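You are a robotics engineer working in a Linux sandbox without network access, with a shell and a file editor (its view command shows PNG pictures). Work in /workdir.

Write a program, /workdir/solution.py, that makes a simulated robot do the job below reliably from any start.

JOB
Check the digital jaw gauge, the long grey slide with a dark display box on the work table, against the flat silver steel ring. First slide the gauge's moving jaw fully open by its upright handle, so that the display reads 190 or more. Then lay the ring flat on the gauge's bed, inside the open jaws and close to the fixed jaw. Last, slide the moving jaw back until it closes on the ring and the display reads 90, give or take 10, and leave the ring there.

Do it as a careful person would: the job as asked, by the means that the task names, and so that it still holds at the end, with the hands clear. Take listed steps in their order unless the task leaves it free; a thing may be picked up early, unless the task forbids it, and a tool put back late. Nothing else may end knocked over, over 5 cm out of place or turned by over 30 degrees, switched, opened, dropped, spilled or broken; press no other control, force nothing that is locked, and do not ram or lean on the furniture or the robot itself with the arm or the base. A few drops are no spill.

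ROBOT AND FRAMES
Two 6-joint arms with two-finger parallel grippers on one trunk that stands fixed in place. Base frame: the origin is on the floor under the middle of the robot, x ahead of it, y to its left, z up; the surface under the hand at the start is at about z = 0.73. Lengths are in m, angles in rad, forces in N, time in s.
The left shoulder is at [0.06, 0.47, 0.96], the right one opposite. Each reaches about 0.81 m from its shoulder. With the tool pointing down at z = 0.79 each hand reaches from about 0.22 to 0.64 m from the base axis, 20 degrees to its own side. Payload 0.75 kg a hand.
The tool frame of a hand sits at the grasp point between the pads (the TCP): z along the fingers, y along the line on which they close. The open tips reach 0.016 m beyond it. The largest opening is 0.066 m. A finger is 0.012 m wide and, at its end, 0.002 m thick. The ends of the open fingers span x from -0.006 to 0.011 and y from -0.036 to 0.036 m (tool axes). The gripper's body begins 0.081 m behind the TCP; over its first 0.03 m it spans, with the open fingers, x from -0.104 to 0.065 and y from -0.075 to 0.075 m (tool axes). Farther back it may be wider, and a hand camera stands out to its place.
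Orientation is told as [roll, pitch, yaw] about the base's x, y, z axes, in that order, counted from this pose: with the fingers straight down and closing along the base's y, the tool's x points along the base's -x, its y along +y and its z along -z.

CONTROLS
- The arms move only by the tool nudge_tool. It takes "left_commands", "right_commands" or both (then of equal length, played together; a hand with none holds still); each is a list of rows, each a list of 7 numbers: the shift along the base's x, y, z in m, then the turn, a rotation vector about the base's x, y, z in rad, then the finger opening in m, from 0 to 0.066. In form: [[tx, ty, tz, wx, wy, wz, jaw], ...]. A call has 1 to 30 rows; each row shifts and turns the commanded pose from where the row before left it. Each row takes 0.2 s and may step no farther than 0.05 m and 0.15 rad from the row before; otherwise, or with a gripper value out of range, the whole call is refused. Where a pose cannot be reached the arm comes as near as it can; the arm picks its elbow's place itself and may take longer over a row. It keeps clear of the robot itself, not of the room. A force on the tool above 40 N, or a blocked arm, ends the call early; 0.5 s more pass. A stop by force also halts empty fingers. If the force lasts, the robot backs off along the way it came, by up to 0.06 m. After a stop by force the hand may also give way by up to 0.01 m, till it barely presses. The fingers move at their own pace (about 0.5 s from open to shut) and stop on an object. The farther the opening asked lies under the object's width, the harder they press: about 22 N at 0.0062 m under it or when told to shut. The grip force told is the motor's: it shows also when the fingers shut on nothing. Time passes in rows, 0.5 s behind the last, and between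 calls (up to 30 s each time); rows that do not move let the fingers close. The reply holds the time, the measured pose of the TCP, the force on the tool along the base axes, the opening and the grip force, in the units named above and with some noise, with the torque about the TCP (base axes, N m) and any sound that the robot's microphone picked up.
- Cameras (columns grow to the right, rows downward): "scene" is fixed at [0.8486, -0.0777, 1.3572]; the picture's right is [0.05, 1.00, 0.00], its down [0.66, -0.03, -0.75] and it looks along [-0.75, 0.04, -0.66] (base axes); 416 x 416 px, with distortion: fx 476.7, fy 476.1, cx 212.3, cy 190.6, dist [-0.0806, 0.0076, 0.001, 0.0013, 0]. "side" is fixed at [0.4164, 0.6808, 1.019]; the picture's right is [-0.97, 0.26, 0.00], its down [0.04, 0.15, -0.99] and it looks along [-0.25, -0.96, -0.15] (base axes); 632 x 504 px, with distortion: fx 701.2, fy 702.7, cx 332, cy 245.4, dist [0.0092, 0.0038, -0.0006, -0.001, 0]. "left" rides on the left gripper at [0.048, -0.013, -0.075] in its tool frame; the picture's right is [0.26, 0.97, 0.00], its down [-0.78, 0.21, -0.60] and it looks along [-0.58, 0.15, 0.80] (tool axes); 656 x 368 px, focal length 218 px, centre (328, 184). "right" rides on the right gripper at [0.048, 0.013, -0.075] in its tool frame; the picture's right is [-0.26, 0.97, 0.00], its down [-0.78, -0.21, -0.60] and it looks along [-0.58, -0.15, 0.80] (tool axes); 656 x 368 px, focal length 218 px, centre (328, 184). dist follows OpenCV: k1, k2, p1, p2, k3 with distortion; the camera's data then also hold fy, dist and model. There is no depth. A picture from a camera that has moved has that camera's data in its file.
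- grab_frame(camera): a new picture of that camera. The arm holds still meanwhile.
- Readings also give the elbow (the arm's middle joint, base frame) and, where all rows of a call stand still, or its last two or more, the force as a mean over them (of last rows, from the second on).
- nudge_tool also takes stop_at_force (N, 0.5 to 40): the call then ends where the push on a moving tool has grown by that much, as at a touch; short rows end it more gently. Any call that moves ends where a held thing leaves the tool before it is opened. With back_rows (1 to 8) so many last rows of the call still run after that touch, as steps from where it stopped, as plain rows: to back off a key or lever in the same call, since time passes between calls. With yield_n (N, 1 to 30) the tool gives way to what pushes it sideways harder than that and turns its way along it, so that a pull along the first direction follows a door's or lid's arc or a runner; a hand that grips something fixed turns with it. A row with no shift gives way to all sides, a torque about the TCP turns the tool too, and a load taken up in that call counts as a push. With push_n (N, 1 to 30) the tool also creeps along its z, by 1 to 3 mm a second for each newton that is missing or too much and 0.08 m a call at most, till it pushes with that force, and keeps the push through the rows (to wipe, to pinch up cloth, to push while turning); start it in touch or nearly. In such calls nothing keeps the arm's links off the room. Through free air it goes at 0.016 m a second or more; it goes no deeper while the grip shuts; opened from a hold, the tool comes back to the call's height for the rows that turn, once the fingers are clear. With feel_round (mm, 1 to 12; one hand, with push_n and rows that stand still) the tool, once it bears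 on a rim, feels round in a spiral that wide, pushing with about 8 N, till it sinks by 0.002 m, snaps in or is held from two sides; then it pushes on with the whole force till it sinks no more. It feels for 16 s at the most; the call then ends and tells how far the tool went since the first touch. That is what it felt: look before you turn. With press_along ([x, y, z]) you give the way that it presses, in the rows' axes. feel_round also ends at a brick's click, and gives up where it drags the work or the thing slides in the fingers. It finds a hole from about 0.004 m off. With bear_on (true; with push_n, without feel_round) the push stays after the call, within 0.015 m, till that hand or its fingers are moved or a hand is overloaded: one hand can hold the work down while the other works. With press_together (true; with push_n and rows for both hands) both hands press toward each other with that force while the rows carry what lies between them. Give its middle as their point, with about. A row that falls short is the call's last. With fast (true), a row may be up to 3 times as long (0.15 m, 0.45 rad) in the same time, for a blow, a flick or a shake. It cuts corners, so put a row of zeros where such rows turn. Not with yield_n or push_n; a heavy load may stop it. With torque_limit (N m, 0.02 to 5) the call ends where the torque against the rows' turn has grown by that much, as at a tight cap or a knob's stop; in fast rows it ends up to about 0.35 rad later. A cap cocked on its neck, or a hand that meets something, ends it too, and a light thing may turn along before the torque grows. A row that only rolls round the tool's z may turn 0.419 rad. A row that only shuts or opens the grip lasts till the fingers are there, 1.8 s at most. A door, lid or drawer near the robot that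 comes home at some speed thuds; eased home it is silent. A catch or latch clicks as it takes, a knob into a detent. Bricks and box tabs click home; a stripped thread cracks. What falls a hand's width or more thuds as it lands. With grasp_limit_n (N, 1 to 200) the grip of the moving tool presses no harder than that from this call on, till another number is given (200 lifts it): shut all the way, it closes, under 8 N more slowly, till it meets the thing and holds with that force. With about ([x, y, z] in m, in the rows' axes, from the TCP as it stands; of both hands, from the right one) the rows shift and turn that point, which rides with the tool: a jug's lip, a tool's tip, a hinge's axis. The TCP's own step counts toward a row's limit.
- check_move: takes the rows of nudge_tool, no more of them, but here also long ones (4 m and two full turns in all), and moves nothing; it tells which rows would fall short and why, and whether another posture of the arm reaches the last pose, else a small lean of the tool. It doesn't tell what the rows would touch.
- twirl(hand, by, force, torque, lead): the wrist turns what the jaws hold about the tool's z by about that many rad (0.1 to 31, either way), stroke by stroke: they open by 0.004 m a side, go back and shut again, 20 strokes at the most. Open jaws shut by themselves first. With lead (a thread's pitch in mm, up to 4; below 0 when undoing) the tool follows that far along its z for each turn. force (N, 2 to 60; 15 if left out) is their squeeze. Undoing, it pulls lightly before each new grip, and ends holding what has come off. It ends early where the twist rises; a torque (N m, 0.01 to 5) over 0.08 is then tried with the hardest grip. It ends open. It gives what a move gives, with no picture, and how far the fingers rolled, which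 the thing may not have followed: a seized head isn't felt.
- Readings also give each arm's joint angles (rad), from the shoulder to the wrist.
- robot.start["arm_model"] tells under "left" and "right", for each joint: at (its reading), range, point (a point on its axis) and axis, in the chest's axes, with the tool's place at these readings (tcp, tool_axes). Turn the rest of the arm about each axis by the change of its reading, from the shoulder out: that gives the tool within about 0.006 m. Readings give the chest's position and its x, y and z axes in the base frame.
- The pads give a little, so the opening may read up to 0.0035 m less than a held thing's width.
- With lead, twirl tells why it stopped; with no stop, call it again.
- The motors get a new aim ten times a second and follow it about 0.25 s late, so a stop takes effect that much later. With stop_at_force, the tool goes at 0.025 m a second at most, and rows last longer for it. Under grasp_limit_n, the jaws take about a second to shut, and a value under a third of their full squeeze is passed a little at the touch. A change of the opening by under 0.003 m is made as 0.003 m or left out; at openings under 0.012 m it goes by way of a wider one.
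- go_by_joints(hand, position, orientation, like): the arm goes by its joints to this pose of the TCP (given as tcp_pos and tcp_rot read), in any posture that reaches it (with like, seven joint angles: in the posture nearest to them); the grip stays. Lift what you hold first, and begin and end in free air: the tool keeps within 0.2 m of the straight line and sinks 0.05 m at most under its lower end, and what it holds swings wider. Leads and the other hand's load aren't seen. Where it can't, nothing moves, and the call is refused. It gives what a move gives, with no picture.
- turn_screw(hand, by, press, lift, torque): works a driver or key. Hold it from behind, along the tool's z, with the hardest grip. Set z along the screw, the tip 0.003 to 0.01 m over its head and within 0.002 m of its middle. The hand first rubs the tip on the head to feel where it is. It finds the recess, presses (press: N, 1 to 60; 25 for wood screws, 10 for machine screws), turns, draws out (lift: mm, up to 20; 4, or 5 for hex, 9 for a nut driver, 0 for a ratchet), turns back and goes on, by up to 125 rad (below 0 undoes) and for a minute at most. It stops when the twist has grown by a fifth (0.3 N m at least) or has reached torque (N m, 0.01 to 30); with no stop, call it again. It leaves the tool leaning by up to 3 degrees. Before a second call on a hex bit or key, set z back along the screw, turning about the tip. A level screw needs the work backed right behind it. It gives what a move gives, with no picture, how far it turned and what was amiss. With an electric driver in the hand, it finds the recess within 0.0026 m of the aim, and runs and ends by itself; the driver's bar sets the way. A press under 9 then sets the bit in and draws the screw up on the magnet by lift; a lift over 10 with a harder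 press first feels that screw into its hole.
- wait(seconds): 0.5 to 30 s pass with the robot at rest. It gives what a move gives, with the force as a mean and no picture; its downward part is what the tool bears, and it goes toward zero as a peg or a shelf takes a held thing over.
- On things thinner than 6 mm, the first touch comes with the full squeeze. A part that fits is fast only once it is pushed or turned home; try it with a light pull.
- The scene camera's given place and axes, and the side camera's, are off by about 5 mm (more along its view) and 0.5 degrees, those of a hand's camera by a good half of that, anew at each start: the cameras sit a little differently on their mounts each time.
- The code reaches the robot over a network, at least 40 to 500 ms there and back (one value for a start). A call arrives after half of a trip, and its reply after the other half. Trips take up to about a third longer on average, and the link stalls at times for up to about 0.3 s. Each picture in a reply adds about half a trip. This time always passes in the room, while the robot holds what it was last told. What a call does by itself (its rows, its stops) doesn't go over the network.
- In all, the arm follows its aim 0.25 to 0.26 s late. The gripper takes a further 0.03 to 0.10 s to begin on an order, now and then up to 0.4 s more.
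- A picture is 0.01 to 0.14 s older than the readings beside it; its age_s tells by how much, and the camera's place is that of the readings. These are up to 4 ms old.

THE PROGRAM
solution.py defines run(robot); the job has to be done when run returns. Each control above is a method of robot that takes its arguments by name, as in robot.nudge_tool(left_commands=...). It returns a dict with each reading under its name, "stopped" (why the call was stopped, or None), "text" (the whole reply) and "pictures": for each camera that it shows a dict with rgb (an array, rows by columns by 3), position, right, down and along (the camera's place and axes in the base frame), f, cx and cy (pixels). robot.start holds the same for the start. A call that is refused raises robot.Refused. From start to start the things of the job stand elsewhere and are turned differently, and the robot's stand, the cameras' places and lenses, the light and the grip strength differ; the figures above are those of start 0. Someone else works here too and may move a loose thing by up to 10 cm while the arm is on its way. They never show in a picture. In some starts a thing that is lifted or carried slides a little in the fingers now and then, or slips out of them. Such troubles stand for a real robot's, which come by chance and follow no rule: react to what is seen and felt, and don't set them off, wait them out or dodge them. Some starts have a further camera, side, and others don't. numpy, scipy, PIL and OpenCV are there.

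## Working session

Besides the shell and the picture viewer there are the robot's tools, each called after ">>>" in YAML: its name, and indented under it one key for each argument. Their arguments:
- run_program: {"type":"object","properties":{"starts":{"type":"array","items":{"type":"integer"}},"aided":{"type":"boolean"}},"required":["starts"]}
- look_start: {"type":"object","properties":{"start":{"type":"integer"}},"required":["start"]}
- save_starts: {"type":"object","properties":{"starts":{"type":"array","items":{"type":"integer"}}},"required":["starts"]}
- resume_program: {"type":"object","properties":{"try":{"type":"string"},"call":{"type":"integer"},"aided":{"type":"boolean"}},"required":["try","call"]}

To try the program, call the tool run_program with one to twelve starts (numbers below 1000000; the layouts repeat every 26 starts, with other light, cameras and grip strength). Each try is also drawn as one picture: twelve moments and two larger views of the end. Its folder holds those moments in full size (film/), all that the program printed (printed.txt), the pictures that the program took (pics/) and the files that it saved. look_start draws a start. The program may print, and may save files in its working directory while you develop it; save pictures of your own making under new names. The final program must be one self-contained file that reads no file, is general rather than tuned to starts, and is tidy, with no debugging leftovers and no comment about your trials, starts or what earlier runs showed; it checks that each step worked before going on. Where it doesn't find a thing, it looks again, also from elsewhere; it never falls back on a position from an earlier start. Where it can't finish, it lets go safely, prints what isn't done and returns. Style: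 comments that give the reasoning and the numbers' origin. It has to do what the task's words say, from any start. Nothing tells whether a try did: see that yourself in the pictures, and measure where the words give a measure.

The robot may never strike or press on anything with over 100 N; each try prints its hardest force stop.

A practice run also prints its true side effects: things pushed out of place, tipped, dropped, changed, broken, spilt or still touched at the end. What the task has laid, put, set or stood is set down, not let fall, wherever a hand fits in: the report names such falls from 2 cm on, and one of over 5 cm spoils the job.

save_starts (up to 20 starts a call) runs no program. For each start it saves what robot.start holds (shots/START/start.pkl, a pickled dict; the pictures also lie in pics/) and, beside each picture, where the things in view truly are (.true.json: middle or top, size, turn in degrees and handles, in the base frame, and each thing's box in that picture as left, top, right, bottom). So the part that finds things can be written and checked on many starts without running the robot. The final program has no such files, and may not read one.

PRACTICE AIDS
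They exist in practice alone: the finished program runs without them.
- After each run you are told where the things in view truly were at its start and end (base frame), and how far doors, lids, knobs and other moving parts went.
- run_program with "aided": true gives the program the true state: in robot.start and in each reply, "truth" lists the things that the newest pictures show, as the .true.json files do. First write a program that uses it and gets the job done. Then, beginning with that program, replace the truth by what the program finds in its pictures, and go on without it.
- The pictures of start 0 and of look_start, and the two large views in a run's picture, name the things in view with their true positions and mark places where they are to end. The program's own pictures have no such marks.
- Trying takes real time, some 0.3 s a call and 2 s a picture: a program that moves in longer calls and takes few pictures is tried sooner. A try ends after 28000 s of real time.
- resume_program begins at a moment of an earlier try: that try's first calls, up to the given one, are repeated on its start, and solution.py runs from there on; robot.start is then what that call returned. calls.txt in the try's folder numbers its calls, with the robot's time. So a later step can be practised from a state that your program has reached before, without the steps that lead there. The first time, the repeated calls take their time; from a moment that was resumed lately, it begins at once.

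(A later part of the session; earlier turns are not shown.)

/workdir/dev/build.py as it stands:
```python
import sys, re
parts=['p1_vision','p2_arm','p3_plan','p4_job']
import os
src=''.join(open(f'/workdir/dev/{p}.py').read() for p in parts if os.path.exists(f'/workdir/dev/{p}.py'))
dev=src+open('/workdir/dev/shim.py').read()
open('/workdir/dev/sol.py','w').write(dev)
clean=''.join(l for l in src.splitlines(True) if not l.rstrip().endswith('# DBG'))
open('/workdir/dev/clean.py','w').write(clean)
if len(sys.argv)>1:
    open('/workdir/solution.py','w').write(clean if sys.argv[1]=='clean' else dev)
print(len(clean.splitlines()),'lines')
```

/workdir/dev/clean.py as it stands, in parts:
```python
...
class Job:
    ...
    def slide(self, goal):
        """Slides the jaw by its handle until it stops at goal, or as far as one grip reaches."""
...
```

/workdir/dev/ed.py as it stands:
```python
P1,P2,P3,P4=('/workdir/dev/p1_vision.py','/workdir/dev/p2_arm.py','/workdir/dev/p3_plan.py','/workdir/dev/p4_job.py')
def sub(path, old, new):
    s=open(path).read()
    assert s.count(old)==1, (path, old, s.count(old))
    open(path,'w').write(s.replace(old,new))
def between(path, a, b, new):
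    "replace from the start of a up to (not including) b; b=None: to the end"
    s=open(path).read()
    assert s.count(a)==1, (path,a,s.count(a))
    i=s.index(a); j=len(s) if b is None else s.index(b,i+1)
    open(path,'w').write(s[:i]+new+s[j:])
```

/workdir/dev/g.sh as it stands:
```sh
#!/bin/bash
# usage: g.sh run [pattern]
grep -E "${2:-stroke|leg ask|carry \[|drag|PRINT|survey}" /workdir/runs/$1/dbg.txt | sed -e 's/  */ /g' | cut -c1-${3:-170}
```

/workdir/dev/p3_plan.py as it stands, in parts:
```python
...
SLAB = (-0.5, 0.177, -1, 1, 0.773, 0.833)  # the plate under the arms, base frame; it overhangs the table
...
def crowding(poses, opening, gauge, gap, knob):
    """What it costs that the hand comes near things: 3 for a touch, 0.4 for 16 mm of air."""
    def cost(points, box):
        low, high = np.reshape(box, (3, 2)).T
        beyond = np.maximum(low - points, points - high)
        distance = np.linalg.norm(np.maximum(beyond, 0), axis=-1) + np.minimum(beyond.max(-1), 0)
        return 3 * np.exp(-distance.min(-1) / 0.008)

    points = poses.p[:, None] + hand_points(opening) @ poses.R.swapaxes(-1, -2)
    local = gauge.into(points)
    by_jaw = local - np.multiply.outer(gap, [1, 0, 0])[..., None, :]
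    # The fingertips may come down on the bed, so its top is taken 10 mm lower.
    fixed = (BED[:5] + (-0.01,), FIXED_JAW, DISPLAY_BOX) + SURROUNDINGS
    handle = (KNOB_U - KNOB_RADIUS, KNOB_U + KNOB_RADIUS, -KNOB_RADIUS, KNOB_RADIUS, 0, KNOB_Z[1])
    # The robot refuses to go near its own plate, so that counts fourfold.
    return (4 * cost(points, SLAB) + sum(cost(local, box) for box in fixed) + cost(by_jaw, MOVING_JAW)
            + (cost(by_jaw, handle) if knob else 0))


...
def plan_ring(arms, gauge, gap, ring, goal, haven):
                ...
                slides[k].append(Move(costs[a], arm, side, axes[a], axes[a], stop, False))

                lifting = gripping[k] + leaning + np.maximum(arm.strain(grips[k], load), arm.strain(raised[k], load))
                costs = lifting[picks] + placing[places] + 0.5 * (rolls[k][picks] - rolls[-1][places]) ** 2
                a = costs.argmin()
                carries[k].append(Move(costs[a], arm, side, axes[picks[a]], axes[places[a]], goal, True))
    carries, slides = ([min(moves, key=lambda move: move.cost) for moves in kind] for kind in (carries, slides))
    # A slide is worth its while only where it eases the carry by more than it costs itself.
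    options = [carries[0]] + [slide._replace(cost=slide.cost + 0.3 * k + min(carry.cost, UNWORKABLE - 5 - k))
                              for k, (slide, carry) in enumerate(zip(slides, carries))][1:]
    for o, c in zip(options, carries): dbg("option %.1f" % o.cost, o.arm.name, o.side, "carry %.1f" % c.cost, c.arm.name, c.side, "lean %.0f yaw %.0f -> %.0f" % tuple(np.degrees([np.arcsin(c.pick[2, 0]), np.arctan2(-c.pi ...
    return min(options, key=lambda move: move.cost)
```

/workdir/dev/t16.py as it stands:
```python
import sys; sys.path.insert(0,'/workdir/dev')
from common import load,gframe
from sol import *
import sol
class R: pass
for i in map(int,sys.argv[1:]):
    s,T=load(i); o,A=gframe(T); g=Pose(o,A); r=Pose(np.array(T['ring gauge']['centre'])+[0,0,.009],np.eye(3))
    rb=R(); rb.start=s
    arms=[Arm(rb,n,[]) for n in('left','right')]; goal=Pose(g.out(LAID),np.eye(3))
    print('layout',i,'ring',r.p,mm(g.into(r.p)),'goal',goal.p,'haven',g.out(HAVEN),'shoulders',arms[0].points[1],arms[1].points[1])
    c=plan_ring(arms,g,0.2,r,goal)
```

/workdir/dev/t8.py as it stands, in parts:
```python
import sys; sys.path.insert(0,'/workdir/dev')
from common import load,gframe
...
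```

```bash
cd /workdir; export OMP_NUM_THREADS=1; sed -i 's/    c=plan_ring(arms,g,0.2,r,goal)/    for h in HAVENS: c=plan_ring(arms,g,0.2,r,goal,h)/; s/,.haven.,g.out(HAVEN),.*$/)/' dev/t16.py; python3 dev/t16.py 0 19; dev/g.sh 015_start0; dev/g.sh 015_start17;  dev/g.sh 015_start5
```

```text
layout 0 ring [0.234 0.041 0.748] [206.8 177.4  -4. ] goal [ 0.4429 -0.0666  0.77  ]
   0.0 option 12.4 left -1 carry 12.4 left -1 lean -25 yaw -100 -> -50
   0.0 option 13.9 left 1 carry 11.4 right -1 lean -15 yaw 170 -> 20
   0.0 option 14.1 right -1 carry 10.0 right 1 lean -10 yaw 80 -> 90
   0.0 option 15.2 right -1 carry 8.7 right 1 lean -10 yaw 80 -> 90
   0.0 option 12.7 right -1 carry 4.5 right -1 lean -5 yaw -0 -> 20
   0.0 option 15.7 right 1 carry 3.5 right -1 lean -5 yaw -0 -> 20
   0.0 option 12.4 left -1 carry 12.4 left -1 lean -25 yaw -100 -> -50
   0.0 option 17.2 left -1 carry 14.5 left -1 lean -25 yaw -100 -> -50
layout 19 ring [0.287 0.035 0.748] [151.6 187.1  -4. ] goal [ 0.4929 -0.0166  0.77  ]
   0.0 option 10.7 left -1 carry 10.7 left -1 lean -20 yaw -80 -> -40
   0.0 option 9.5 left -1 carry 8.7 left -1 lean -20 yaw -0 -> -10
   0.0 option 13.4 left -1 carry 12.2 right -1 lean -20 yaw 110 -> 30
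   0.0 option 13.8 left -1 carry 12.0 right -1 lean -20 yaw 100 -> 30
   0.0 option 15.2 left -1 carry 11.8 right -1 lean -25 yaw 10 -> 20
   0.0 option 10.7 left -1 carry 10.7 left -1 lean -20 yaw -80 -> -40
   0.0 option 9.6 left -1 carry 8.7 left -1 lean -20 yaw -0 -> -10
   0.0 option 10.0 left 1 carry 8.8 left -1 lean -20 yaw -0 -> -10
   0.0 option 11.1 left 1 carry 9.5 left -1 lean -20 yaw 90 -> -10
 6.2 survey ring q 0.91 [208.1 178.4 -4.3] [0.2335 0.0382 0.7477] tilt [21.6 0.8] gap 10.0 TRUE ring [206.8 177.4 -4. ] tilt 0 gap 10.0
 6.2 stroke right yaw 20 lean 15 to 0.137 [1.3 0.6 0.5 0.7 1.3 7.3 inf] [inf 3. 2.6 2.1 2. 2.3 3. ]
 36.3 leg ask 52.0 moved 48.5 gap 58.1 trail 2.0 TRUE ring [206.8 177.4 -4. ] tilt 0 gap 57.9
 38.6 leg ask 53.5 moved 50.3 gap 108.4 trail 3.5 TRUE ring [206.8 177.4 -4. ] tilt 0 gap 107.8
 40.1 leg ask 19.5 moved 16.1 gap 124.5 trail 3.2 TRUE ring [206.8 177.4 -4. ] tilt 0 gap 123.8
 42.1 leg ask 18.5 moved 15.4 gap 139.9 trail 3.3 TRUE ring [206.8 177.4 -4. ] tilt 0 gap 139.8
 51.6 survey ring q 0.92 [208. 178.5 -4.4] [0.2334 0.0381 0.7476] tilt [20.4 1.7] gap 140.0 TRUE ring [206.8 177.4 -4. ] tilt 0 gap 140.0
 51.6 stroke left yaw 0 lean 15 to 0.200 [0.6 0.6 0.5 0.5 0.5 0.5 0.5] [inf 1.1 1.1 1. 1. 0.9 0.6]
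 74.2 leg ask 51.4 moved 55.0 gap 193.6 trail 2.0 TRUE ring [206.8 177.4 -4. ] tilt 0 gap 194.3
 75.7 leg ask 9.4 moved 6.1 gap 199.7 trail 0.0 TRUE ring [206.8 177.4 -4. ] tilt 0 gap 200.0
 84.5 survey ring q 0.91 [207.9 178.6 -4.3] [0.2333 0.038 0.7477] tilt [21.6 0.7] gap 200.0 TRUE ring [206.8 177.4 -4. ] tilt 0 gap 200.0
 112.2 drag [ 32. -129.3 -0.9]
 115.2 drag [ 20.9 -79.2 -1.1]
 118.3 drag [ 10.2 -28.6 -1.6]
 120.8 drag [ 2.9 2.6 -1.5]
 136.5 survey ring q 0.85 [ 72.3 174.5 -5.6] [ 0.2677 -0.0932 0.7464] tilt [6.6 2.6] gap 200.0 TRUE ring [ 71.1 171.8 -4. ] tilt 0 gap 200.0
 158.3 carry [ 21.2 174.6 -20.9] M 1.08
 160.1 carry [ 22.2 174.5 -8.5] M 1.08
 165.3 carry [ 21.4 174.4 82.7] M 1.05
 169.0 carry [ 1.2 0.7 77.7] M 1.31
 171.4 carry [ 0.4 0.4 49. ] M 1.31
 173.8 carry [-2.1 -0. 16.2] M 1.32
 175.4 carry [0.9 3.8 7. ] M 1.33
 178.0 drag [ 0.1 -2.6 -0.6]
 187.6 survey ring q 0.89 [55.1 -4.2 16.9] [ 0.4457 -0.07 0.7689] tilt [17.2 5.5] gap 200.0 TRUE ring [54.8 -5.1 18. ] tilt 0 gap 200.0
 187.6 stroke left yaw -10 lean 25 to 0.090 [1.1 1. 0.9 0.9 0.9 1. 1.1] [inf 1.5 1.5 1.5 1.5 1.6 1.1]
 205.1 leg ask 52.0 moved 50.6 gap 149.6 trail 2.0 TRUE ring [54.8 -5.1 18. ] tilt 0 gap 149.2
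 207.1 leg ask 49.0 moved 46.1 gap 103.5 trail 1.4 TRUE ring [54.8 -5.1 18. ] tilt 0 gap 102.8
 209.0 leg ask 19.4 moved 13.6 gap 89.9 trail 2.9 TRUE ring [44.4 -5.8 18. ] tilt 0 gap 89.2
 218.3 survey ring q 0.85 [45. -5. 17.5] [ 0.4487 -0.0797 0.7695] tilt [18.7 5. ] gap 90.0 TRUE ring [44.4 -5.8 18. ] tilt 0 gap 89.2
 218.3 PRINT Done: the jaw is closed on the ring.
 6.5 survey ring q 0.93 [114. 191.8 -3.6] [0.2417 0.0063 0.7484] tilt [-1.6 1.4] gap 10.0 TRUE ring [112.7 191.9 -4. ] tilt 0 gap 10.0
 6.5 stroke right yaw 20 lean 20 to 0.074 [1.6 0.9 1.2 4.1 inf inf inf] [inf 2.6 2.3 2.5 2.6 2.6 2.4]
 27.1 leg ask 52.0 moved 54.5 gap 64.9 trail 2.0 TRUE ring [112.7 191.9 -4. ] tilt 0 gap 64.5
 28.9 leg ask 11.7 moved 11.0 gap 75.8 trail 0.0 TRUE ring [112.7 191.9 -4. ] tilt 0 gap 75.1
 38.9 survey ring q 0.93 [114.1 191.8 -3.6] [0.2417 0.0064 0.7484] tilt [-2.1 1.5] gap 76.0 TRUE ring [112.7 191.9 -4. ] tilt 0 gap 75.2
 38.9 stroke left yaw 0 lean 15 to 0.200 [0.7 0.6 0.5 0.5 0.5 0.5 0.5] [inf 1.2 1.1 1. 1. 1. 0.7]
 58.2 leg ask 52.0 moved 48.8 gap 123.9 trail 2.0 TRUE ring [112.7 191.9 -4. ] tilt 0 gap 122.5
 60.7 leg ask 53.2 moved 51.8 gap 175.7 trail 3.2 TRUE ring [112.7 191.9 -4. ] tilt 0 gap 174.8
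 62.5 leg ask 13.7 moved 13.5 gap 189.2 trail 1.4 TRUE ring [112.7 191.9 -4. ] tilt 0 gap 189.5
 64.6 leg ask 14.0 moved 10.2 gap 199.5 trail 0.2 TRUE ring [112.7 191.9 -4. ] tilt 0 gap 200.0
 75.5 survey ring q 0.93 [114. 191.8 -3.6] [0.2417 0.0063 0.7484] tilt [-1.3 1.2] gap 200.0 TRUE ring [112.7 191.9 -4. ] tilt 0 gap 200.0
 106.2 carry [ 61.2 188.1 -21.6] M 1.14
 108.3 carry [ 63.2 188.3 -11.1] M 1.13
 113.0 carry [ 64.6 187.9 80.8] M 1.10
 117.4 carry [ 2.6 5.3 80.6] M 1.36
 123.5 carry [-0.9 -0.3 53. ] M 1.38
 126.2 carry [ 0.1 2.4 23.4] M 1.37
 129.4 carry [ 3. -0.1 4.5] M 1.37
 132.3 drag [ 0.9 -3.2 -1.1]
 144.4 survey ring q 0.90 [57.6 0.8 17.1] [ 0.4404 -0.0077 0.7691] tilt [ 4.9 -1.7] gap 200.0 TRUE ring [56.7 -1.4 18. ] tilt 0 gap 200.0
 144.4 stroke left yaw 0 lean 15 to 0.090 [0.5 0.5 0.5 0.5 0.5 0.6 0.7] [inf 1. 1. 1.1 1.2 1.3 0.7]
 162.3 leg ask 52.0 moved 50.8 gap 148.8 trail 2.0 TRUE ring [56.7 -1.4 18. ] tilt 0 gap 149.9
 164.8 leg ask 48.0 moved 44.8 gap 104.0 trail 1.2 TRUE ring [56.7 -1.4 18. ] tilt 0 gap 105.0
 166.9 leg ask 20.3 moved 14.8 gap 89.2 trail 3.2 TRUE ring [44.6 -0.7 18. ] tilt 0 gap 89.7
 176.7 survey ring q 0.90 [45.4 0.7 17.6] [ 0.4431 -0.0195 0.7696] tilt [ 6. -5.3] gap 92.0 TRUE ring [44.6 -0.7 18. ] tilt 0 gap 89.8
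 176.7 PRINT Done: the jaw is closed on the ring.
 6.6 survey ring q 0.91 [179.8 193.5 -3.8] [0.2291 0.2294 0.7482] tilt [2.1 7. ] gap 10.0 TRUE ring [180.3 193.9 -4. ] tilt 0 gap 10.0
 6.6 stroke left yaw 60 lean 0 to 0.200 [0.9 0.4 0.3 0.3 0.4 0.4 0.4] [inf 1.4 1.4 1.4 1.4 1.4 0.9]
 25.6 leg ask 52.0 moved 52.1 gap 64.9 trail 2.0 TRUE ring [180.3 193.9 -4. ] tilt 0 gap 63.0
 28.5 leg ask 50.0 moved 48.5 gap 113.3 trail 0.0 TRUE ring [180.3 193.9 -4. ] tilt 0 gap 111.7
 31.5 leg ask 51.5 moved 48.1 gap 161.4 trail 1.5 TRUE ring [180.3 193.9 -4. ] tilt 0 gap 162.2
 34.1 leg ask 30.0 moved 29.0 gap 190.4 trail 3.4 TRUE ring [180.3 193.9 -4. ] tilt 0 gap 191.5
 36.5 leg ask 13.7 moved 9.2 gap 199.6 trail 1.0 TRUE ring [180.3 193.9 -4. ] tilt 0 gap 200.0
 46.4 survey ring q 0.91 [179.6 193.5 -3.9] [0.2293 0.2293 0.7481] tilt [1.3 6.6] gap 200.0 TRUE ring [180.3 193.9 -4. ] tilt 0 gap 200.0
 73.6 carry [122.2 192. -22.5] M 0.72
 76.0 carry [112.1 188. -12.7] M 0.73
 81.2 carry [111.2 189.5 80. ] M 0.67
 86.4 carry [-0.5 7. 75.5] M 0.89
 89.6 carry [-2.6 -0.1 46.9] M 0.90
 92.7 carry [ 2. 0.6 15.8] M 0.90
 95.0 carry [-2. 0.7 7.8] M 0.91
 98.5 drag [-0.8 -0.7 1. ]
 110.6 survey ring q 0.89 [56. -1.6 17.4] [0.4373 0.3298 0.7694] tilt [ 1.2 17.6] gap 200.0 TRUE ring [55.2 -2.2 18. ] tilt 0 gap 200.0
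 110.6 stroke left yaw 60 lean 0 to 0.090 [0.4 0.4 0.4 0.4 0.4 0.3 0.3] [inf 0.9 0.8 0.8 0.8 0.8 0.4]
 132.9 leg ask 52.0 moved 48.4 gap 150.1 trail 2.0 TRUE ring [55.2 -2.2 18. ] tilt 0 gap 150.2
 135.9 leg ask 51.7 moved 48.3 gap 101.8 trail 3.6 TRUE ring [55.2 -2.2 18. ] tilt 0 gap 100.6
 138.4 leg ask 18.3 moved 11.5 gap 90.3 trail 3.4 TRUE ring [44.1 -3.3 18. ] tilt 0 gap 88.9
 148.3 survey ring q 0.87 [44.8 -3. 18.5] [0.4475 0.3251 0.7705] tilt [ 6.7 11.4] gap 90.0 TRUE ring [44.1 -3.3 18. ] tilt 0 gap 88.9
 148.3 PRINT Done: the jaw is closed on the ring.
```

```bash
cd /workdir; export OMP_NUM_THREADS=1; cat > /tmp/e.py <<'E'
import sys; sys.path.insert(0,'/workdir/dev')
from ed import *
sub(P3,"4 * cost(points, SLAB)","3 * cost(points, SLAB)")
sub(P3,"counts fourfold","counts threefold")
sub(P3,"cost=slide.cost + 0.3 * k +","cost=0.7 * slide.cost + 0.3 * k +")
E
python3 /tmp/e.py; python3 dev/build.py dev; (python3 dev/t8.py 0 > /tmp/a0 &  python3 dev/t8.py 1 > /tmp/a1; wait); cat /tmp/a0 /tmp/a1 | sort -n | cut -c1-130
```

```text
1115 lines
 0 slide -141 mm r -1 lean -10 yaw -170 | carry 4.1 r -1 lean  -5 yaw   -0 ->   20 M 1.06 1.33 dev [0. 0. 0.] q3 [1.6 0.9 1. ] t 1
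 1 carry 2.1 r -1 lean  -5 yaw   10 ->   10 M 1.01 1.29 dev [0. 0. 0.] q3 [1.7 1.1 1.1] t 6.9
 2 slide  -36 mm r -1 lean  -5 yaw   -0 | carry 3.0 r -1 lean -10 yaw   10 ->   10 M 1.06 1.32 dev [0. 0. 0.] q3 [1.7 1.  1.1] t 1
 3 carry 3.3 r -1 lean  -5 yaw   -0 ->   20 M 1.01 1.33 dev [0. 0. 0.] q3 [1.7 0.9 1. ] t 7.2
 4 carry 2.3 r -1 lean  -5 yaw   10 ->   10 M 1.04 1.29 dev [0. 0. 0.] q3 [1.7 1.1 1.1] t 6.4
 5 carry 4.6 l +1 lean -20 yaw -180 -> -130 M 0.70 0.91 dev [0. 0. 0.] q3 [2.2 1.9 1.9] t 6.8
 6 carry 5.5 l -1 lean -10 yaw   -0 ->   -0 M 1.11 1.39 dev [0. 0. 0.] q3 [1.6 0.8 0.9] t 5.9
 7 slide -105 mm r -1 lean  -5 yaw   -0 | carry 4.7 r -1 lean -15 yaw   10 ->   20 M 1.05 1.37 dev [0. 0. 0.] q3 [1.7 0.9 1. ] t 1
 8 carry 6.3 l -1 lean -10 yaw  -70 ->  -10 M 1.11 1.39 dev [0. 0. 0.] q3 [1.6 0.8 0.9] t 6.2
 9 slide  -31 mm r +1 lean  -5 yaw   -0 | carry 5.8 r -1 lean -15 yaw  100 ->   20 M 1.11 1.37 dev [0. 0. 0.] q3 [1.7 0.9 1. ] t 1
10 slide  -72 mm r +1 lean   0 yaw   90 | carry 4.8 r -1 lean -15 yaw   -0 ->   20 M 1.05 1.37 dev [0. 0. 0.] q3 [1.7 0.9 1. ] t 1
11 slide  -39 mm r -1 lean  -5 yaw   -0 | carry 4.8 r -1 lean -15 yaw   10 ->   20 M 1.06 1.37 dev [0. 0. 0.] q3 [1.7 0.9 1. ] t 1
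12 slide -119 mm r -1 lean   0 yaw   90 | carry 4.6 r -1 lean -15 yaw   -0 ->   20 M 1.04 1.37 dev [0. 0. 0.] q3 [1.7 0.9 1. ] t 1
13 slide -103 mm r -1 lean -20 yaw -180 | carry 3.0 r -1 lean  -5 yaw   -0 ->   20 M 1.02 1.33 dev [0. 0. 0.] q3 [1.7 0.9 1. ] t 1
14 carry 2.9 r +1 lean  -5 yaw   90 ->  100 M 1.01 1.30 dev [0. 0. 0.] q3 [1.7 1.  1. ] t 7.9
15 carry 2.3 r -1 lean  -5 yaw   -0 ->   10 M 0.98 1.29 dev [0. 0. 0.] q3 [1.8 1.1 1.1] t 7.7
16 slide -135 mm r -1 lean   0 yaw   90 | carry 4.6 r -1 lean -15 yaw   -0 ->   20 M 1.04 1.37 dev [0. 0. 0.] q3 [1.7 0.9 1. ] t 1
17 slide  +70 mm l -1 lean   0 yaw  -90 | carry 6.2 l -1 lean -10 yaw  -80 ->  -10 M 1.05 1.39 dev [0. 0. 0.] q3 [1.7 0.8 0.9] t 1
18 carry 4.7 r -1 lean -15 yaw   -0 ->   20 M 1.05 1.37 dev [0. 0. 0.] q3 [1.7 0.9 1. ] t 7.2
19 slide  -31 mm l -1 lean  -5 yaw   -0 | carry 8.4 l -1 lean -20 yaw   -0 ->  -10 M 1.15 1.44 dev [0. 0. 0.] q3 [1.6 0.8 0.8] t 1
20 carry 10.4 r -1 lean -20 yaw  120 ->   20 M 1.12 1.43 dev [0. 0. 0.] q3 [1.6 0.7 0.8] t 7.9
21 slide  -95 mm r -1 lean  -5 yaw   -0 | carry 4.7 r -1 lean -15 yaw   10 ->   20 M 1.06 1.37 dev [0. 0. 0.] q3 [1.7 0.9 1. ] t 1
22 slide -127 mm r -1 lean   5 yaw   -0 | carry 3.4 r -1 lean  -5 yaw   -0 ->   20 M 1.00 1.33 dev [0. 0. 0.] q3 [1.7 0.9 1. ] t 1
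23 slide -101 mm r -1 lean   0 yaw   -0 | carry 3.4 r -1 lean  -5 yaw   -0 ->   20 M 1.00 1.33 dev [0. 0. 0.] q3 [1.7 0.9 1. ] t 1
24 slide -161 mm r +1 lean   0 yaw   10 | carry 3.7 r -1 lean  -5 yaw   -0 ->   20 M 1.07 1.33 dev [0. 0. 0.] q3 [1.6 0.9 1. ] t 1
25 carry 2.8 r -1 lean   0 yaw   -0 ->   10 M 0.95 1.28 dev [0. 0. 0.] q3 [1.8 1.  1.1] t 7.5
```

>>> run_program:
  starts: [28,29,30,32,33,34,35,45]
  aided: true

```text
start 28: the program ran to its end; ended at 163 s after 100 calls; force stops 0; side effects: none; picture: runs/017_start28/film.png
truly, at the start (base frame, m): sliding gauge jaw middle [0.499, -0.148, 0.782], slid to 0.19 (shut 0.0, open 0.2); ring gauge middle [0.304, -0.074, 0.739], turned -179.0 degrees; jaw gauge bed top [0.491, -0.117, 0.752], turned 103.0 degrees; aluminium blank middle [0.344, -0.318, 0.801], turned 90.0 degrees; digital kitchen scale middle [0.375, 0.246, 0.739], turned 103.0 degrees; stepped pin middle [0.579, 0.253, 0.792], turned 90.0 degrees; aluminium blank middle [0.661, 0.036, 0.793], turned 90.0 degrees; digital kitchen scale tare button middle [0.446, 0.319, 0.749], slid to -0.0 (shut 0.0, open 0.002); nylon blank middle [0.367, -0.413, 0.801], turned 90.0 degrees; stepped pin middle [0.67, 0.172, 0.792], turned 90.0 degrees; blank tray middle [0.415, -0.402, 0.745], turned 103.0 degrees; aluminium blank middle [0.389, -0.509, 0.801], turned 90.0 degrees; brass slug middle [0.666, -0.117, 0.75], turned 90.0 degrees; chip brush middle [0.178, 0.344, 0.738], turned -177.0 degrees; rubber stamp middle [0.451, 0.49, 0.769], turned 103.0 degrees; small spray bottle trigger middle [0.8, 0.311, 0.91], turned to -0.0 degrees (shut 0.0, open 20.0)
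truly, at the end (base frame, m): sliding gauge jaw middle [0.481, -0.072, 0.782], slid to 0.1115 (shut 0.0, open 0.2); ring gauge middle [0.49, -0.128, 0.761], turned 180.0 degrees; jaw gauge bed top [0.491, -0.117, 0.752], turned 103.0 degrees; nylon blank middle [0.367, -0.413, 0.801], turned 90.0 degrees; aluminium blank middle [0.389, -0.509, 0.801], turned 90.0 degrees; aluminium blank middle [0.344, -0.318, 0.801], turned 90.0 degrees; rubber stamp middle [0.451, 0.49, 0.769], turned 103.0 degrees; blank tray middle [0.415, -0.402, 0.745], turned 103.0 degrees; chip brush middle [0.178, 0.344, 0.738], turned -177.0 degrees; ink pad middle [0.39, 0.62, 0.738], turned 103.0 degrees; digital kitchen scale tare button middle [0.446, 0.319, 0.749], slid to -0.0 (shut 0.0, open 0.002); digital kitchen scale middle [0.375, 0.246, 0.739], turned 103.0 degrees; green parts bin middle [0.467, -0.667, 0.765], turned 105.0 degrees; marker pen middle [0.603, 0.546, 0.739], turned 163.0 degrees
truly, parts that move: sliding gauge jaw slides from 0 (shut) to 200 (open) mm: 190 at the start, -0 to 190 on the way, 111.5 at the end; digital kitchen scale tare button slides from 0 (shut) to 2 (open) mm: -0 at the start, -0 to -0 on the way, -0 at the end; small spray bottle trigger turns from 0 (shut) to 20 (open) degrees: -0 at the start, -0 to -0 on the way, -0 at the end
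Done: the jaw is closed on the ring.

start 29: the program ran to its end; ended at 129 s after 89 calls; force stops 0; side effects: none; picture: runs/017_start29/film.png
truly, at the start (base frame, m): sliding gauge jaw middle [0.499, -0.148, 0.782], slid to 0.19 (shut 0.0, open 0.2); ring gauge middle [0.274, -0.126, 0.739], turned -89.0 degrees; jaw gauge bed top [0.491, -0.117, 0.752], turned 103.0 degrees; nylon blank middle [0.367, -0.413, 0.801], turned 90.0 degrees; aluminium blank middle [0.344, -0.318, 0.801], turned 90.0 degrees; aluminium blank middle [0.389, -0.509, 0.801], turned 90.0 degrees; blank tray middle [0.414, -0.402, 0.745], turned 103.0 degrees; steel v-block middle [0.657, -0.386, 0.758], turned 107.0 degrees; digital kitchen scale middle [0.375, 0.246, 0.739], turned 103.0 degrees; green parts bin middle [0.466, -0.667, 0.765], turned 105.0 degrees; stepped pin middle [0.579, 0.253, 0.792], turned 90.0 degrees; brass slug middle [0.666, -0.117, 0.75], turned 90.0 degrees; digital kitchen scale tare button middle [0.446, 0.319, 0.749], slid to -0.0 (shut 0.0, open 0.002); aluminium blank middle [0.661, 0.036, 0.793], turned 90.0 degrees; steel slug middle [0.752, -0.22, 0.755], turned 90.0 degrees; stepped pin middle [0.67, 0.171, 0.792], turned 90.0 degrees
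truly, at the end (base frame, m): sliding gauge jaw middle [0.481, -0.072, 0.782], slid to 0.1117 (shut 0.0, open 0.2); ring gauge middle [0.494, -0.128, 0.761], turned -66.0 degrees; jaw gauge bed top [0.491, -0.117, 0.752], turned 103.0 degrees; nylon blank middle [0.367, -0.413, 0.801], turned 90.0 degrees; aluminium blank middle [0.389, -0.509, 0.801], turned 90.0 degrees; aluminium blank middle [0.344, -0.318, 0.801], turned 90.0 degrees; blank tray middle [0.414, -0.402, 0.745], turned 103.0 degrees; rubber stamp middle [0.452, 0.49, 0.769], turned 103.0 degrees; chip brush middle [0.178, 0.343, 0.738], turned -177.0 degrees; ink pad middle [0.391, 0.619, 0.738], turned 103.0 degrees; digital kitchen scale tare button middle [0.446, 0.319, 0.749], slid to -0.0 (shut 0.0, open 0.002); digital kitchen scale middle [0.375, 0.246, 0.739], turned 103.0 degrees; green parts bin middle [0.466, -0.667, 0.765], turned 105.0 degrees; marker pen middle [0.603, 0.546, 0.739], turned 163.0 degrees
truly, parts that move: sliding gauge jaw slides from 0 (shut) to 200 (open) mm: 190 at the start, -0 to 190.5 on the way, 111.7 at the end; digital kitchen scale tare button slides from 0 (shut) to 2 (open) mm: -0 at the start, -0 to -0 on the way, -0 at the end; small spray bottle trigger turns from 0 (shut) to 20 (open) degrees: -0 at the start, -0 to -0 on the way, -0 at the end
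Done: the jaw is closed on the ring.

start 30: the program ran to its end; ended at 147 s after 94 calls; force stops 0; side effects: none; picture: runs/017_start30/film.png
truly, at the start (base frame, m): sliding gauge jaw middle [0.549, -0.248, 0.782], slid to 0.19 (shut 0.0, open 0.2); ring gauge middle [0.299, -0.12, 0.739], turned 90.0 degrees; jaw gauge bed top [0.541, -0.217, 0.752], turned 103.0 degrees; aluminium blank middle [0.394, -0.418, 0.801], turned 90.0 degrees; nylon blank middle [0.417, -0.513, 0.801], turned 90.0 degrees; digital kitchen scale middle [0.425, 0.146, 0.739], turned 103.0 degrees; blank tray middle [0.464, -0.502, 0.745], turned 103.0 degrees; aluminium blank middle [0.439, -0.609, 0.801], turned 90.0 degrees; digital kitchen scale tare button middle [0.496, 0.219, 0.749], slid to -0.0 (shut 0.0, open 0.002); chip brush middle [0.228, 0.243, 0.738], turned -177.0 degrees; stepped pin middle [0.629, 0.153, 0.792], turned 90.0 degrees; stepped pin middle [0.72, 0.071, 0.792], turned 90.0 degrees; aluminium blank middle [0.711, -0.064, 0.793], turned 90.0 degrees
truly, at the end (base frame, m): sliding gauge jaw middle [0.531, -0.173, 0.782], slid to 0.1128 (shut 0.0, open 0.2); ring gauge middle [0.542, -0.229, 0.761], turned 89.0 degrees; jaw gauge bed top [0.541, -0.217, 0.752], turned 103.0 degrees; aluminium blank middle [0.394, -0.418, 0.801], turned 90.0 degrees; nylon blank middle [0.417, -0.513, 0.801], turned 90.0 degrees; aluminium blank middle [0.439, -0.609, 0.801], turned 90.0 degrees; blank tray middle [0.464, -0.502, 0.745], turned 103.0 degrees; ink pad middle [0.441, 0.519, 0.738], turned 103.0 degrees; chip brush middle [0.228, 0.243, 0.738], turned -177.0 degrees; digital kitchen scale tare button middle [0.496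, 0.219, 0.749], slid to -0.0 (shut 0.0, open 0.002)
truly, parts that move: sliding gauge jaw slides from 0 (shut) to 200 (open) mm: 190 at the start, -0 to 190.5 on the way, 112.8 at the end; digital kitchen scale tare button slides from 0 (shut) to 2 (open) mm: -0 at the start, -0 to -0 on the way, -0 at the end; small spray bottle trigger turns from 0 (shut) to 20 (open) degrees: -0 at the start, -0 to -0 on the way, -0 at the end
Done: the jaw is closed on the ring.

start 32: the program ran to its end; ended at 195 s after 116 calls; force stops 0; side effects: none; picture: runs/017_start32/film.png
truly, at the start (base frame, m): sliding gauge jaw middle [0.449, -0.048, 0.782], slid to 0.19 (shut 0.0, open 0.2); ring gauge middle [0.273, 0.02, 0.739], turned 1.0 degrees; jaw gauge bed top [0.441, -0.017, 0.752], turned 103.0 degrees; aluminium blank middle [0.294, -0.218, 0.801], turned 90.0 degrees; nylon blank middle [0.317, -0.313, 0.801], turned 90.0 degrees; blank tray middle [0.364, -0.302, 0.745], turned 103.0 degrees; aluminium blank middle [0.339, -0.409, 0.801], turned 90.0 degrees; digital kitchen scale middle [0.325, 0.346, 0.739], turned 103.0 degrees; stepped pin middle [0.529, 0.353, 0.792], turned 90.0 degrees; steel v-block middle [0.607, -0.286, 0.758], turned 107.0 degrees; digital kitchen scale tare button middle [0.396, 0.419, 0.749], slid to -0.0 (shut 0.0, open 0.002); aluminium blank middle [0.611, 0.136, 0.793], turned 90.0 degrees; stepped pin middle [0.62, 0.271, 0.792], turned 90.0 degrees; brass slug middle [0.616, -0.017, 0.75], turned 90.0 degrees; steel slug middle [0.702, -0.12, 0.755], turned 90.0 degrees; chip brush middle [0.128, 0.443, 0.738], turned -177.0 degrees
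truly, at the end (base frame, m): sliding gauge jaw middle [0.43, 0.03, 0.782], slid to 0.11 (shut 0.0, open 0.2); ring gauge middle [0.448, -0.026, 0.761], turned 10.0 degrees; jaw gauge bed top [0.441, -0.017, 0.752], turned 103.0 degrees; aluminium blank middle [0.339, -0.409, 0.801], turned 90.0 degrees; nylon blank middle [0.317, -0.313, 0.801], turned 90.0 degrees; green parts bin middle [0.416, -0.567, 0.765], turned 105.0 degrees; digital kitchen scale tare button middle [0.396, 0.419, 0.749], slid to -0.0 (shut 0.0, open 0.002); aluminium blank middle [0.294, -0.218, 0.801], turned 90.0 degrees; digital kitchen scale middle [0.325, 0.346, 0.739], turned 103.0 degrees; rubber stamp middle [0.402, 0.59, 0.769], turned 103.0 degrees; blank tray middle [0.364, -0.302, 0.745], turned 103.0 degrees; chip brush middle [0.128, 0.443, 0.738], turned -177.0 degrees; stepped pin middle [0.529, 0.353, 0.792], turned 90.0 degrees; ink pad middle [0.341, 0.719, 0.738], turned 103.0 degrees
truly, parts that move: sliding gauge jaw slides from 0 (shut) to 200 (open) mm: 190 at the start, -0 to 190 on the way, 110 at the end; digital kitchen scale tare button slides from 0 (shut) to 2 (open) mm: -0 at the start, -0 to -0 on the way, -0 at the end
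Done: the jaw is closed on the ring.

start 33: the program ran to its end; ended at 173 s after 114 calls; force stops 0; side effects: none; picture: runs/017_start33/film.png
truly, at the start (base frame, m): sliding gauge jaw middle [0.549, -0.148, 0.782], slid to 0.19 (shut 0.0, open 0.2); ring gauge middle [0.276, -0.038, 0.739], turned -180.0 degrees; jaw gauge bed top [0.541, -0.117, 0.752], turned 103.0 degrees; aluminium blank middle [0.394, -0.318, 0.801], turned 90.0 degrees; nylon blank middle [0.417, -0.413, 0.801], turned 90.0 degrees; blank tray middle [0.464, -0.402, 0.745], turned 103.0 degrees; aluminium blank middle [0.439, -0.509, 0.801], turned 90.0 degrees; digital kitchen scale middle [0.425, 0.246, 0.739], turned 103.0 degrees; brass slug middle [0.716, -0.117, 0.75], turned 90.0 degrees; chip brush middle [0.228, 0.343, 0.738], turned -177.0 degrees; aluminium blank middle [0.711, 0.036, 0.793], turned 90.0 degrees; steel v-block middle [0.707, -0.386, 0.758], turned 107.0 degrees
truly, at the end (base frame, m): sliding gauge jaw middle [0.531, -0.071, 0.782], slid to 0.1108 (shut 0.0, open 0.2); ring gauge middle [0.546, -0.127, 0.761], turned -159.0 degrees; jaw gauge bed top [0.541, -0.117, 0.752], turned 103.0 degrees; nylon blank middle [0.417, -0.413, 0.801], turned 90.0 degrees; aluminium blank middle [0.439, -0.509, 0.801], turned 90.0 degrees; aluminium blank middle [0.394, -0.318, 0.801], turned 90.0 degrees; chip brush middle [0.228, 0.343, 0.738], turned -177.0 degrees; blank tray middle [0.464, -0.402, 0.745], turned 103.0 degrees; ink pad middle [0.441, 0.619, 0.738], turned 103.0 degrees; digital kitchen scale middle [0.425, 0.246, 0.739], turned 103.0 degrees; green parts bin middle [0.516, -0.667, 0.765], turned 105.0 degrees
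truly, parts that move: sliding gauge jaw slides from 0 (shut) to 200 (open) mm: 190 at the start, -0 to 190.7 on the way, 110.8 at the end; small spray bottle trigger turns from 0 (shut) to 20 (open) degrees: -0 at the start, -0 to -0 on the way, -0 at the end; digital kitchen scale tare button slides from 0 (shut) to 2 (open) mm: -0 at the start, -0 to -0 on the way, -0 at the end
Done: the jaw is closed on the ring.

start 34: the program ran to its end; ended at 137 s after 81 calls; force stops 0; side effects: none; picture: runs/017_start34/film.png
truly, at the start (base frame, m): sliding gauge jaw middle [0.449, -0.048, 0.782], slid to 0.19 (shut 0.0, open 0.2); ring gauge middle [0.267, 0.037, 0.739], turned 90.0 degrees; jaw gauge bed top [0.441, -0.017, 0.752], turned 103.0 degrees; aluminium blank middle [0.294, -0.218, 0.801], turned 90.0 degrees; digital kitchen scale middle [0.325, 0.346, 0.739], turned 103.0 degrees; stepped pin middle [0.529, 0.353, 0.792], turned 90.0 degrees; nylon blank middle [0.317, -0.313, 0.801], turned 90.0 degrees; digital kitchen scale tare button middle [0.396, 0.419, 0.749], slid to -0.0 (shut 0.0, open 0.002); aluminium blank middle [0.611, 0.136, 0.793], turned 90.0 degrees; stepped pin middle [0.62, 0.271, 0.792], turned 90.0 degrees; blank tray middle [0.364, -0.302, 0.745], turned 103.0 degrees; aluminium blank middle [0.339, -0.409, 0.801], turned 90.0 degrees; brass slug middle [0.616, -0.017, 0.75], turned 90.0 degrees; chip brush middle [0.128, 0.443, 0.738], turned -177.0 degrees; steel v-block middle [0.607, -0.286, 0.758], turned 107.0 degrees; rubber stamp middle [0.402, 0.59, 0.769], turned 103.0 degrees
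truly, at the end (base frame, m): sliding gauge jaw middle [0.405, 0.137, 0.782], slid to -0.0 (shut 0.0, open 0.2); ring gauge middle [0.445, -0.019, 0.761], turned 93.0 degrees; jaw gauge bed top [0.441, -0.017, 0.752], turned 103.0 degrees; brass slug middle [0.616, -0.017, 0.75], turned 90.0 degrees; aluminium blank middle [0.611, 0.136, 0.793], turned 90.0 degrees; aluminium blank middle [0.294, -0.218, 0.801], turned 90.0 degrees; aluminium blank middle [0.339, -0.409, 0.801], turned 90.0 degrees; nylon blank middle [0.317, -0.313, 0.801], turned 90.0 degrees; steel slug middle [0.702, -0.12, 0.755], turned 90.0 degrees; stepped pin middle [0.62, 0.271, 0.792], turned 90.0 degrees; blank tray middle [0.364, -0.302, 0.745], turned 103.0 degrees; green parts bin middle [0.416, -0.567, 0.765], turned 105.0 degrees; stepped pin middle [0.529, 0.353, 0.792], turned 90.0 degrees; steel v-block middle [0.607, -0.286, 0.758], turned 107.0 degrees; digital kitchen scale middle [0.325, 0.346, 0.739], turned 103.0 degrees; oil can middle [0.8, 0.2, 0.823], turned 90.0 degrees
truly, parts that move: sliding gauge jaw slides from 0 (shut) to 200 (open) mm: 190 at the start, -0 to 190 on the way, -0 at the end; digital kitchen scale tare button slides from 0 (shut) to 2 (open) mm: -0 at the start, -0 to -0 on the way, -0 at the end
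Setback: the left arm cannot reach
Setback: the left arm cannot reach
Setback: the left arm cannot reach
Setback: the left arm cannot reach
Setback: the left arm cannot reach
Setback: the left arm cannot reach
Setback: the left arm cannot reach
Not done.

start 35: the program ran to its end; ended at 210 s after 124 calls; force stops 2, the hardest at 40 N; side effects: none; picture: runs/017_start35/film.png
truly, at the start (base frame, m): sliding gauge jaw middle [0.549, -0.148, 0.782], slid to 0.19 (shut 0.0, open 0.2); ring gauge middle [0.304, -0.012, 0.739], turned 91.0 degrees; jaw gauge bed top [0.541, -0.117, 0.752], turned 103.0 degrees; aluminium blank middle [0.394, -0.318, 0.801], turned 90.0 degrees; nylon blank middle [0.417, -0.413, 0.801], turned 90.0 degrees; blank tray middle [0.464, -0.402, 0.745], turned 103.0 degrees; aluminium blank middle [0.439, -0.509, 0.801], turned 90.0 degrees; digital kitchen scale middle [0.425, 0.246, 0.739], turned 103.0 degrees; chip brush middle [0.228, 0.343, 0.738], turned -177.0 degrees; stepped pin middle [0.629, 0.253, 0.792], turned 90.0 degrees; brass slug middle [0.716, -0.117, 0.75], turned 90.0 degrees; aluminium blank middle [0.711, 0.036, 0.793], turned 90.0 degrees; steel v-block middle [0.707, -0.386, 0.758], turned 107.0 degrees
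truly, at the end (base frame, m): sliding gauge jaw middle [0.531, -0.073, 0.782], slid to 0.1131 (shut 0.0, open 0.2); ring gauge middle [0.549, -0.127, 0.761], turned 28.0 degrees; jaw gauge bed top [0.541, -0.117, 0.752], turned 103.0 degrees; nylon blank middle [0.417, -0.413, 0.801], turned 90.0 degrees; aluminium blank middle [0.439, -0.509, 0.801], turned 90.0 degrees; aluminium blank middle [0.394, -0.318, 0.801], turned 90.0 degrees; chip brush middle [0.228, 0.343, 0.738], turned -177.0 degrees; blank tray middle [0.464, -0.402, 0.745], turned 103.0 degrees; rubber stamp middle [0.502, 0.49, 0.769], turned 103.0 degrees; ink pad middle [0.441, 0.619, 0.738], turned 103.0 degrees; digital kitchen scale middle [0.425, 0.246, 0.739], turned 103.0 degrees; green parts bin middle [0.516, -0.667, 0.765], turned 105.0 degrees
truly, parts that move: sliding gauge jaw slides from 0 (shut) to 200 (open) mm: 190 at the start, -0 to 190.2 on the way, 113.1 at the end; small spray bottle trigger turns from 0 (shut) to 20 (open) degrees: -0 at the start, -0 to -0 on the way, -0 at the end; digital kitchen scale tare button slides from 0 (shut) to 2 (open) mm: -0 at the start, -0 to -0 on the way, -0 at the end
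Setback: stopped in row 4 (right hand): the force on the tool passed its limit at 40 N (the readings are from after the stop); the commanded pose is now the measured one
Setback: stopped in row 4 (right hand): the force on the tool passed its limit at 40 N (the readings are from after the stop); the commanded pose is now the measured one
Done: the jaw is closed on the ring.

start 45: the program ran to its end; ended at 338 s after 188 calls; force stops 1, the hardest at 40 N; side effects: gauge jaw is still touched; picture: runs/017_start45/film.png
truly, at the start (base frame, m): sliding gauge jaw middle [0.499, -0.048, 0.782], slid to 0.19 (shut 0.0, open 0.2); ring gauge middle [0.287, 0.035, 0.739], turned -1.0 degrees; jaw gauge bed top [0.491, -0.017, 0.752], turned 103.0 degrees; aluminium blank middle [0.344, -0.218, 0.801], turned 90.0 degrees; nylon blank middle [0.367, -0.313, 0.801], turned 90.0 degrees; blank tray middle [0.414, -0.302, 0.745], turned 103.0 degrees; aluminium blank middle [0.389, -0.409, 0.801], turned 90.0 degrees; digital kitchen scale middle [0.375, 0.346, 0.739], turned 103.0 degrees; steel v-block middle [0.657, -0.286, 0.758], turned 107.0 degrees; digital kitchen scale tare button middle [0.446, 0.419, 0.749], slid to -0.0 (shut 0.0, open 0.002); brass slug middle [0.666, -0.017, 0.75], turned 90.0 degrees; stepped pin middle [0.579, 0.353, 0.792], turned 90.0 degrees; aluminium blank middle [0.661, 0.136, 0.793], turned 90.0 degrees; chip brush middle [0.178, 0.444, 0.738], turned -177.0 degrees; steel slug middle [0.752, -0.12, 0.755], turned 90.0 degrees; stepped pin middle [0.67, 0.272, 0.792], turned 90.0 degrees
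truly, at the end (base frame, m): sliding gauge jaw middle [0.481, 0.028, 0.782], slid to 0.112 (shut 0.0, open 0.2); ring gauge middle [0.496, -0.027, 0.761], turned -5.0 degrees; jaw gauge bed top [0.491, -0.017, 0.752], turned 103.0 degrees; brass slug middle [0.666, -0.017, 0.75], turned 90.0 degrees; aluminium blank middle [0.661, 0.136, 0.793], turned 90.0 degrees; aluminium blank middle [0.389, -0.409, 0.801], turned 90.0 degrees; aluminium blank middle [0.344, -0.218, 0.801], turned 90.0 degrees; stepped pin middle [0.67, 0.272, 0.792], turned 90.0 degrees; nylon blank middle [0.367, -0.313, 0.801], turned 90.0 degrees; steel slug middle [0.752, -0.12, 0.755], turned 90.0 degrees; stepped pin middle [0.579, 0.353, 0.792], turned 90.0 degrees; digital kitchen scale middle [0.375, 0.346, 0.739], turned 103.0 degrees; blank tray middle [0.414, -0.302, 0.745], turned 103.0 degrees; green parts bin middle [0.466, -0.567, 0.765], turned 105.0 degrees; steel v-block middle [0.657, -0.286, 0.758], turned 107.0 degrees; digital kitchen scale tare button middle [0.446, 0.419, 0.749], slid to -0.0 (shut 0.0, open 0.002)
truly, parts that move: sliding gauge jaw slides from 0 (shut) to 200 (open) mm: 190 at the start, -0 to 190 on the way, 112 at the end; digital kitchen scale tare button slides from 0 (shut) to 2 (open) mm: -0 at the start, -0 to -0 on the way, -0 at the end
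Setback: the ring is not where it was
Setback: stopped in row 1 (left hand): the force on the tool passed its limit at 40 N (the readings are from after the stop); the commanded pose is now the measured one
Not done.
```

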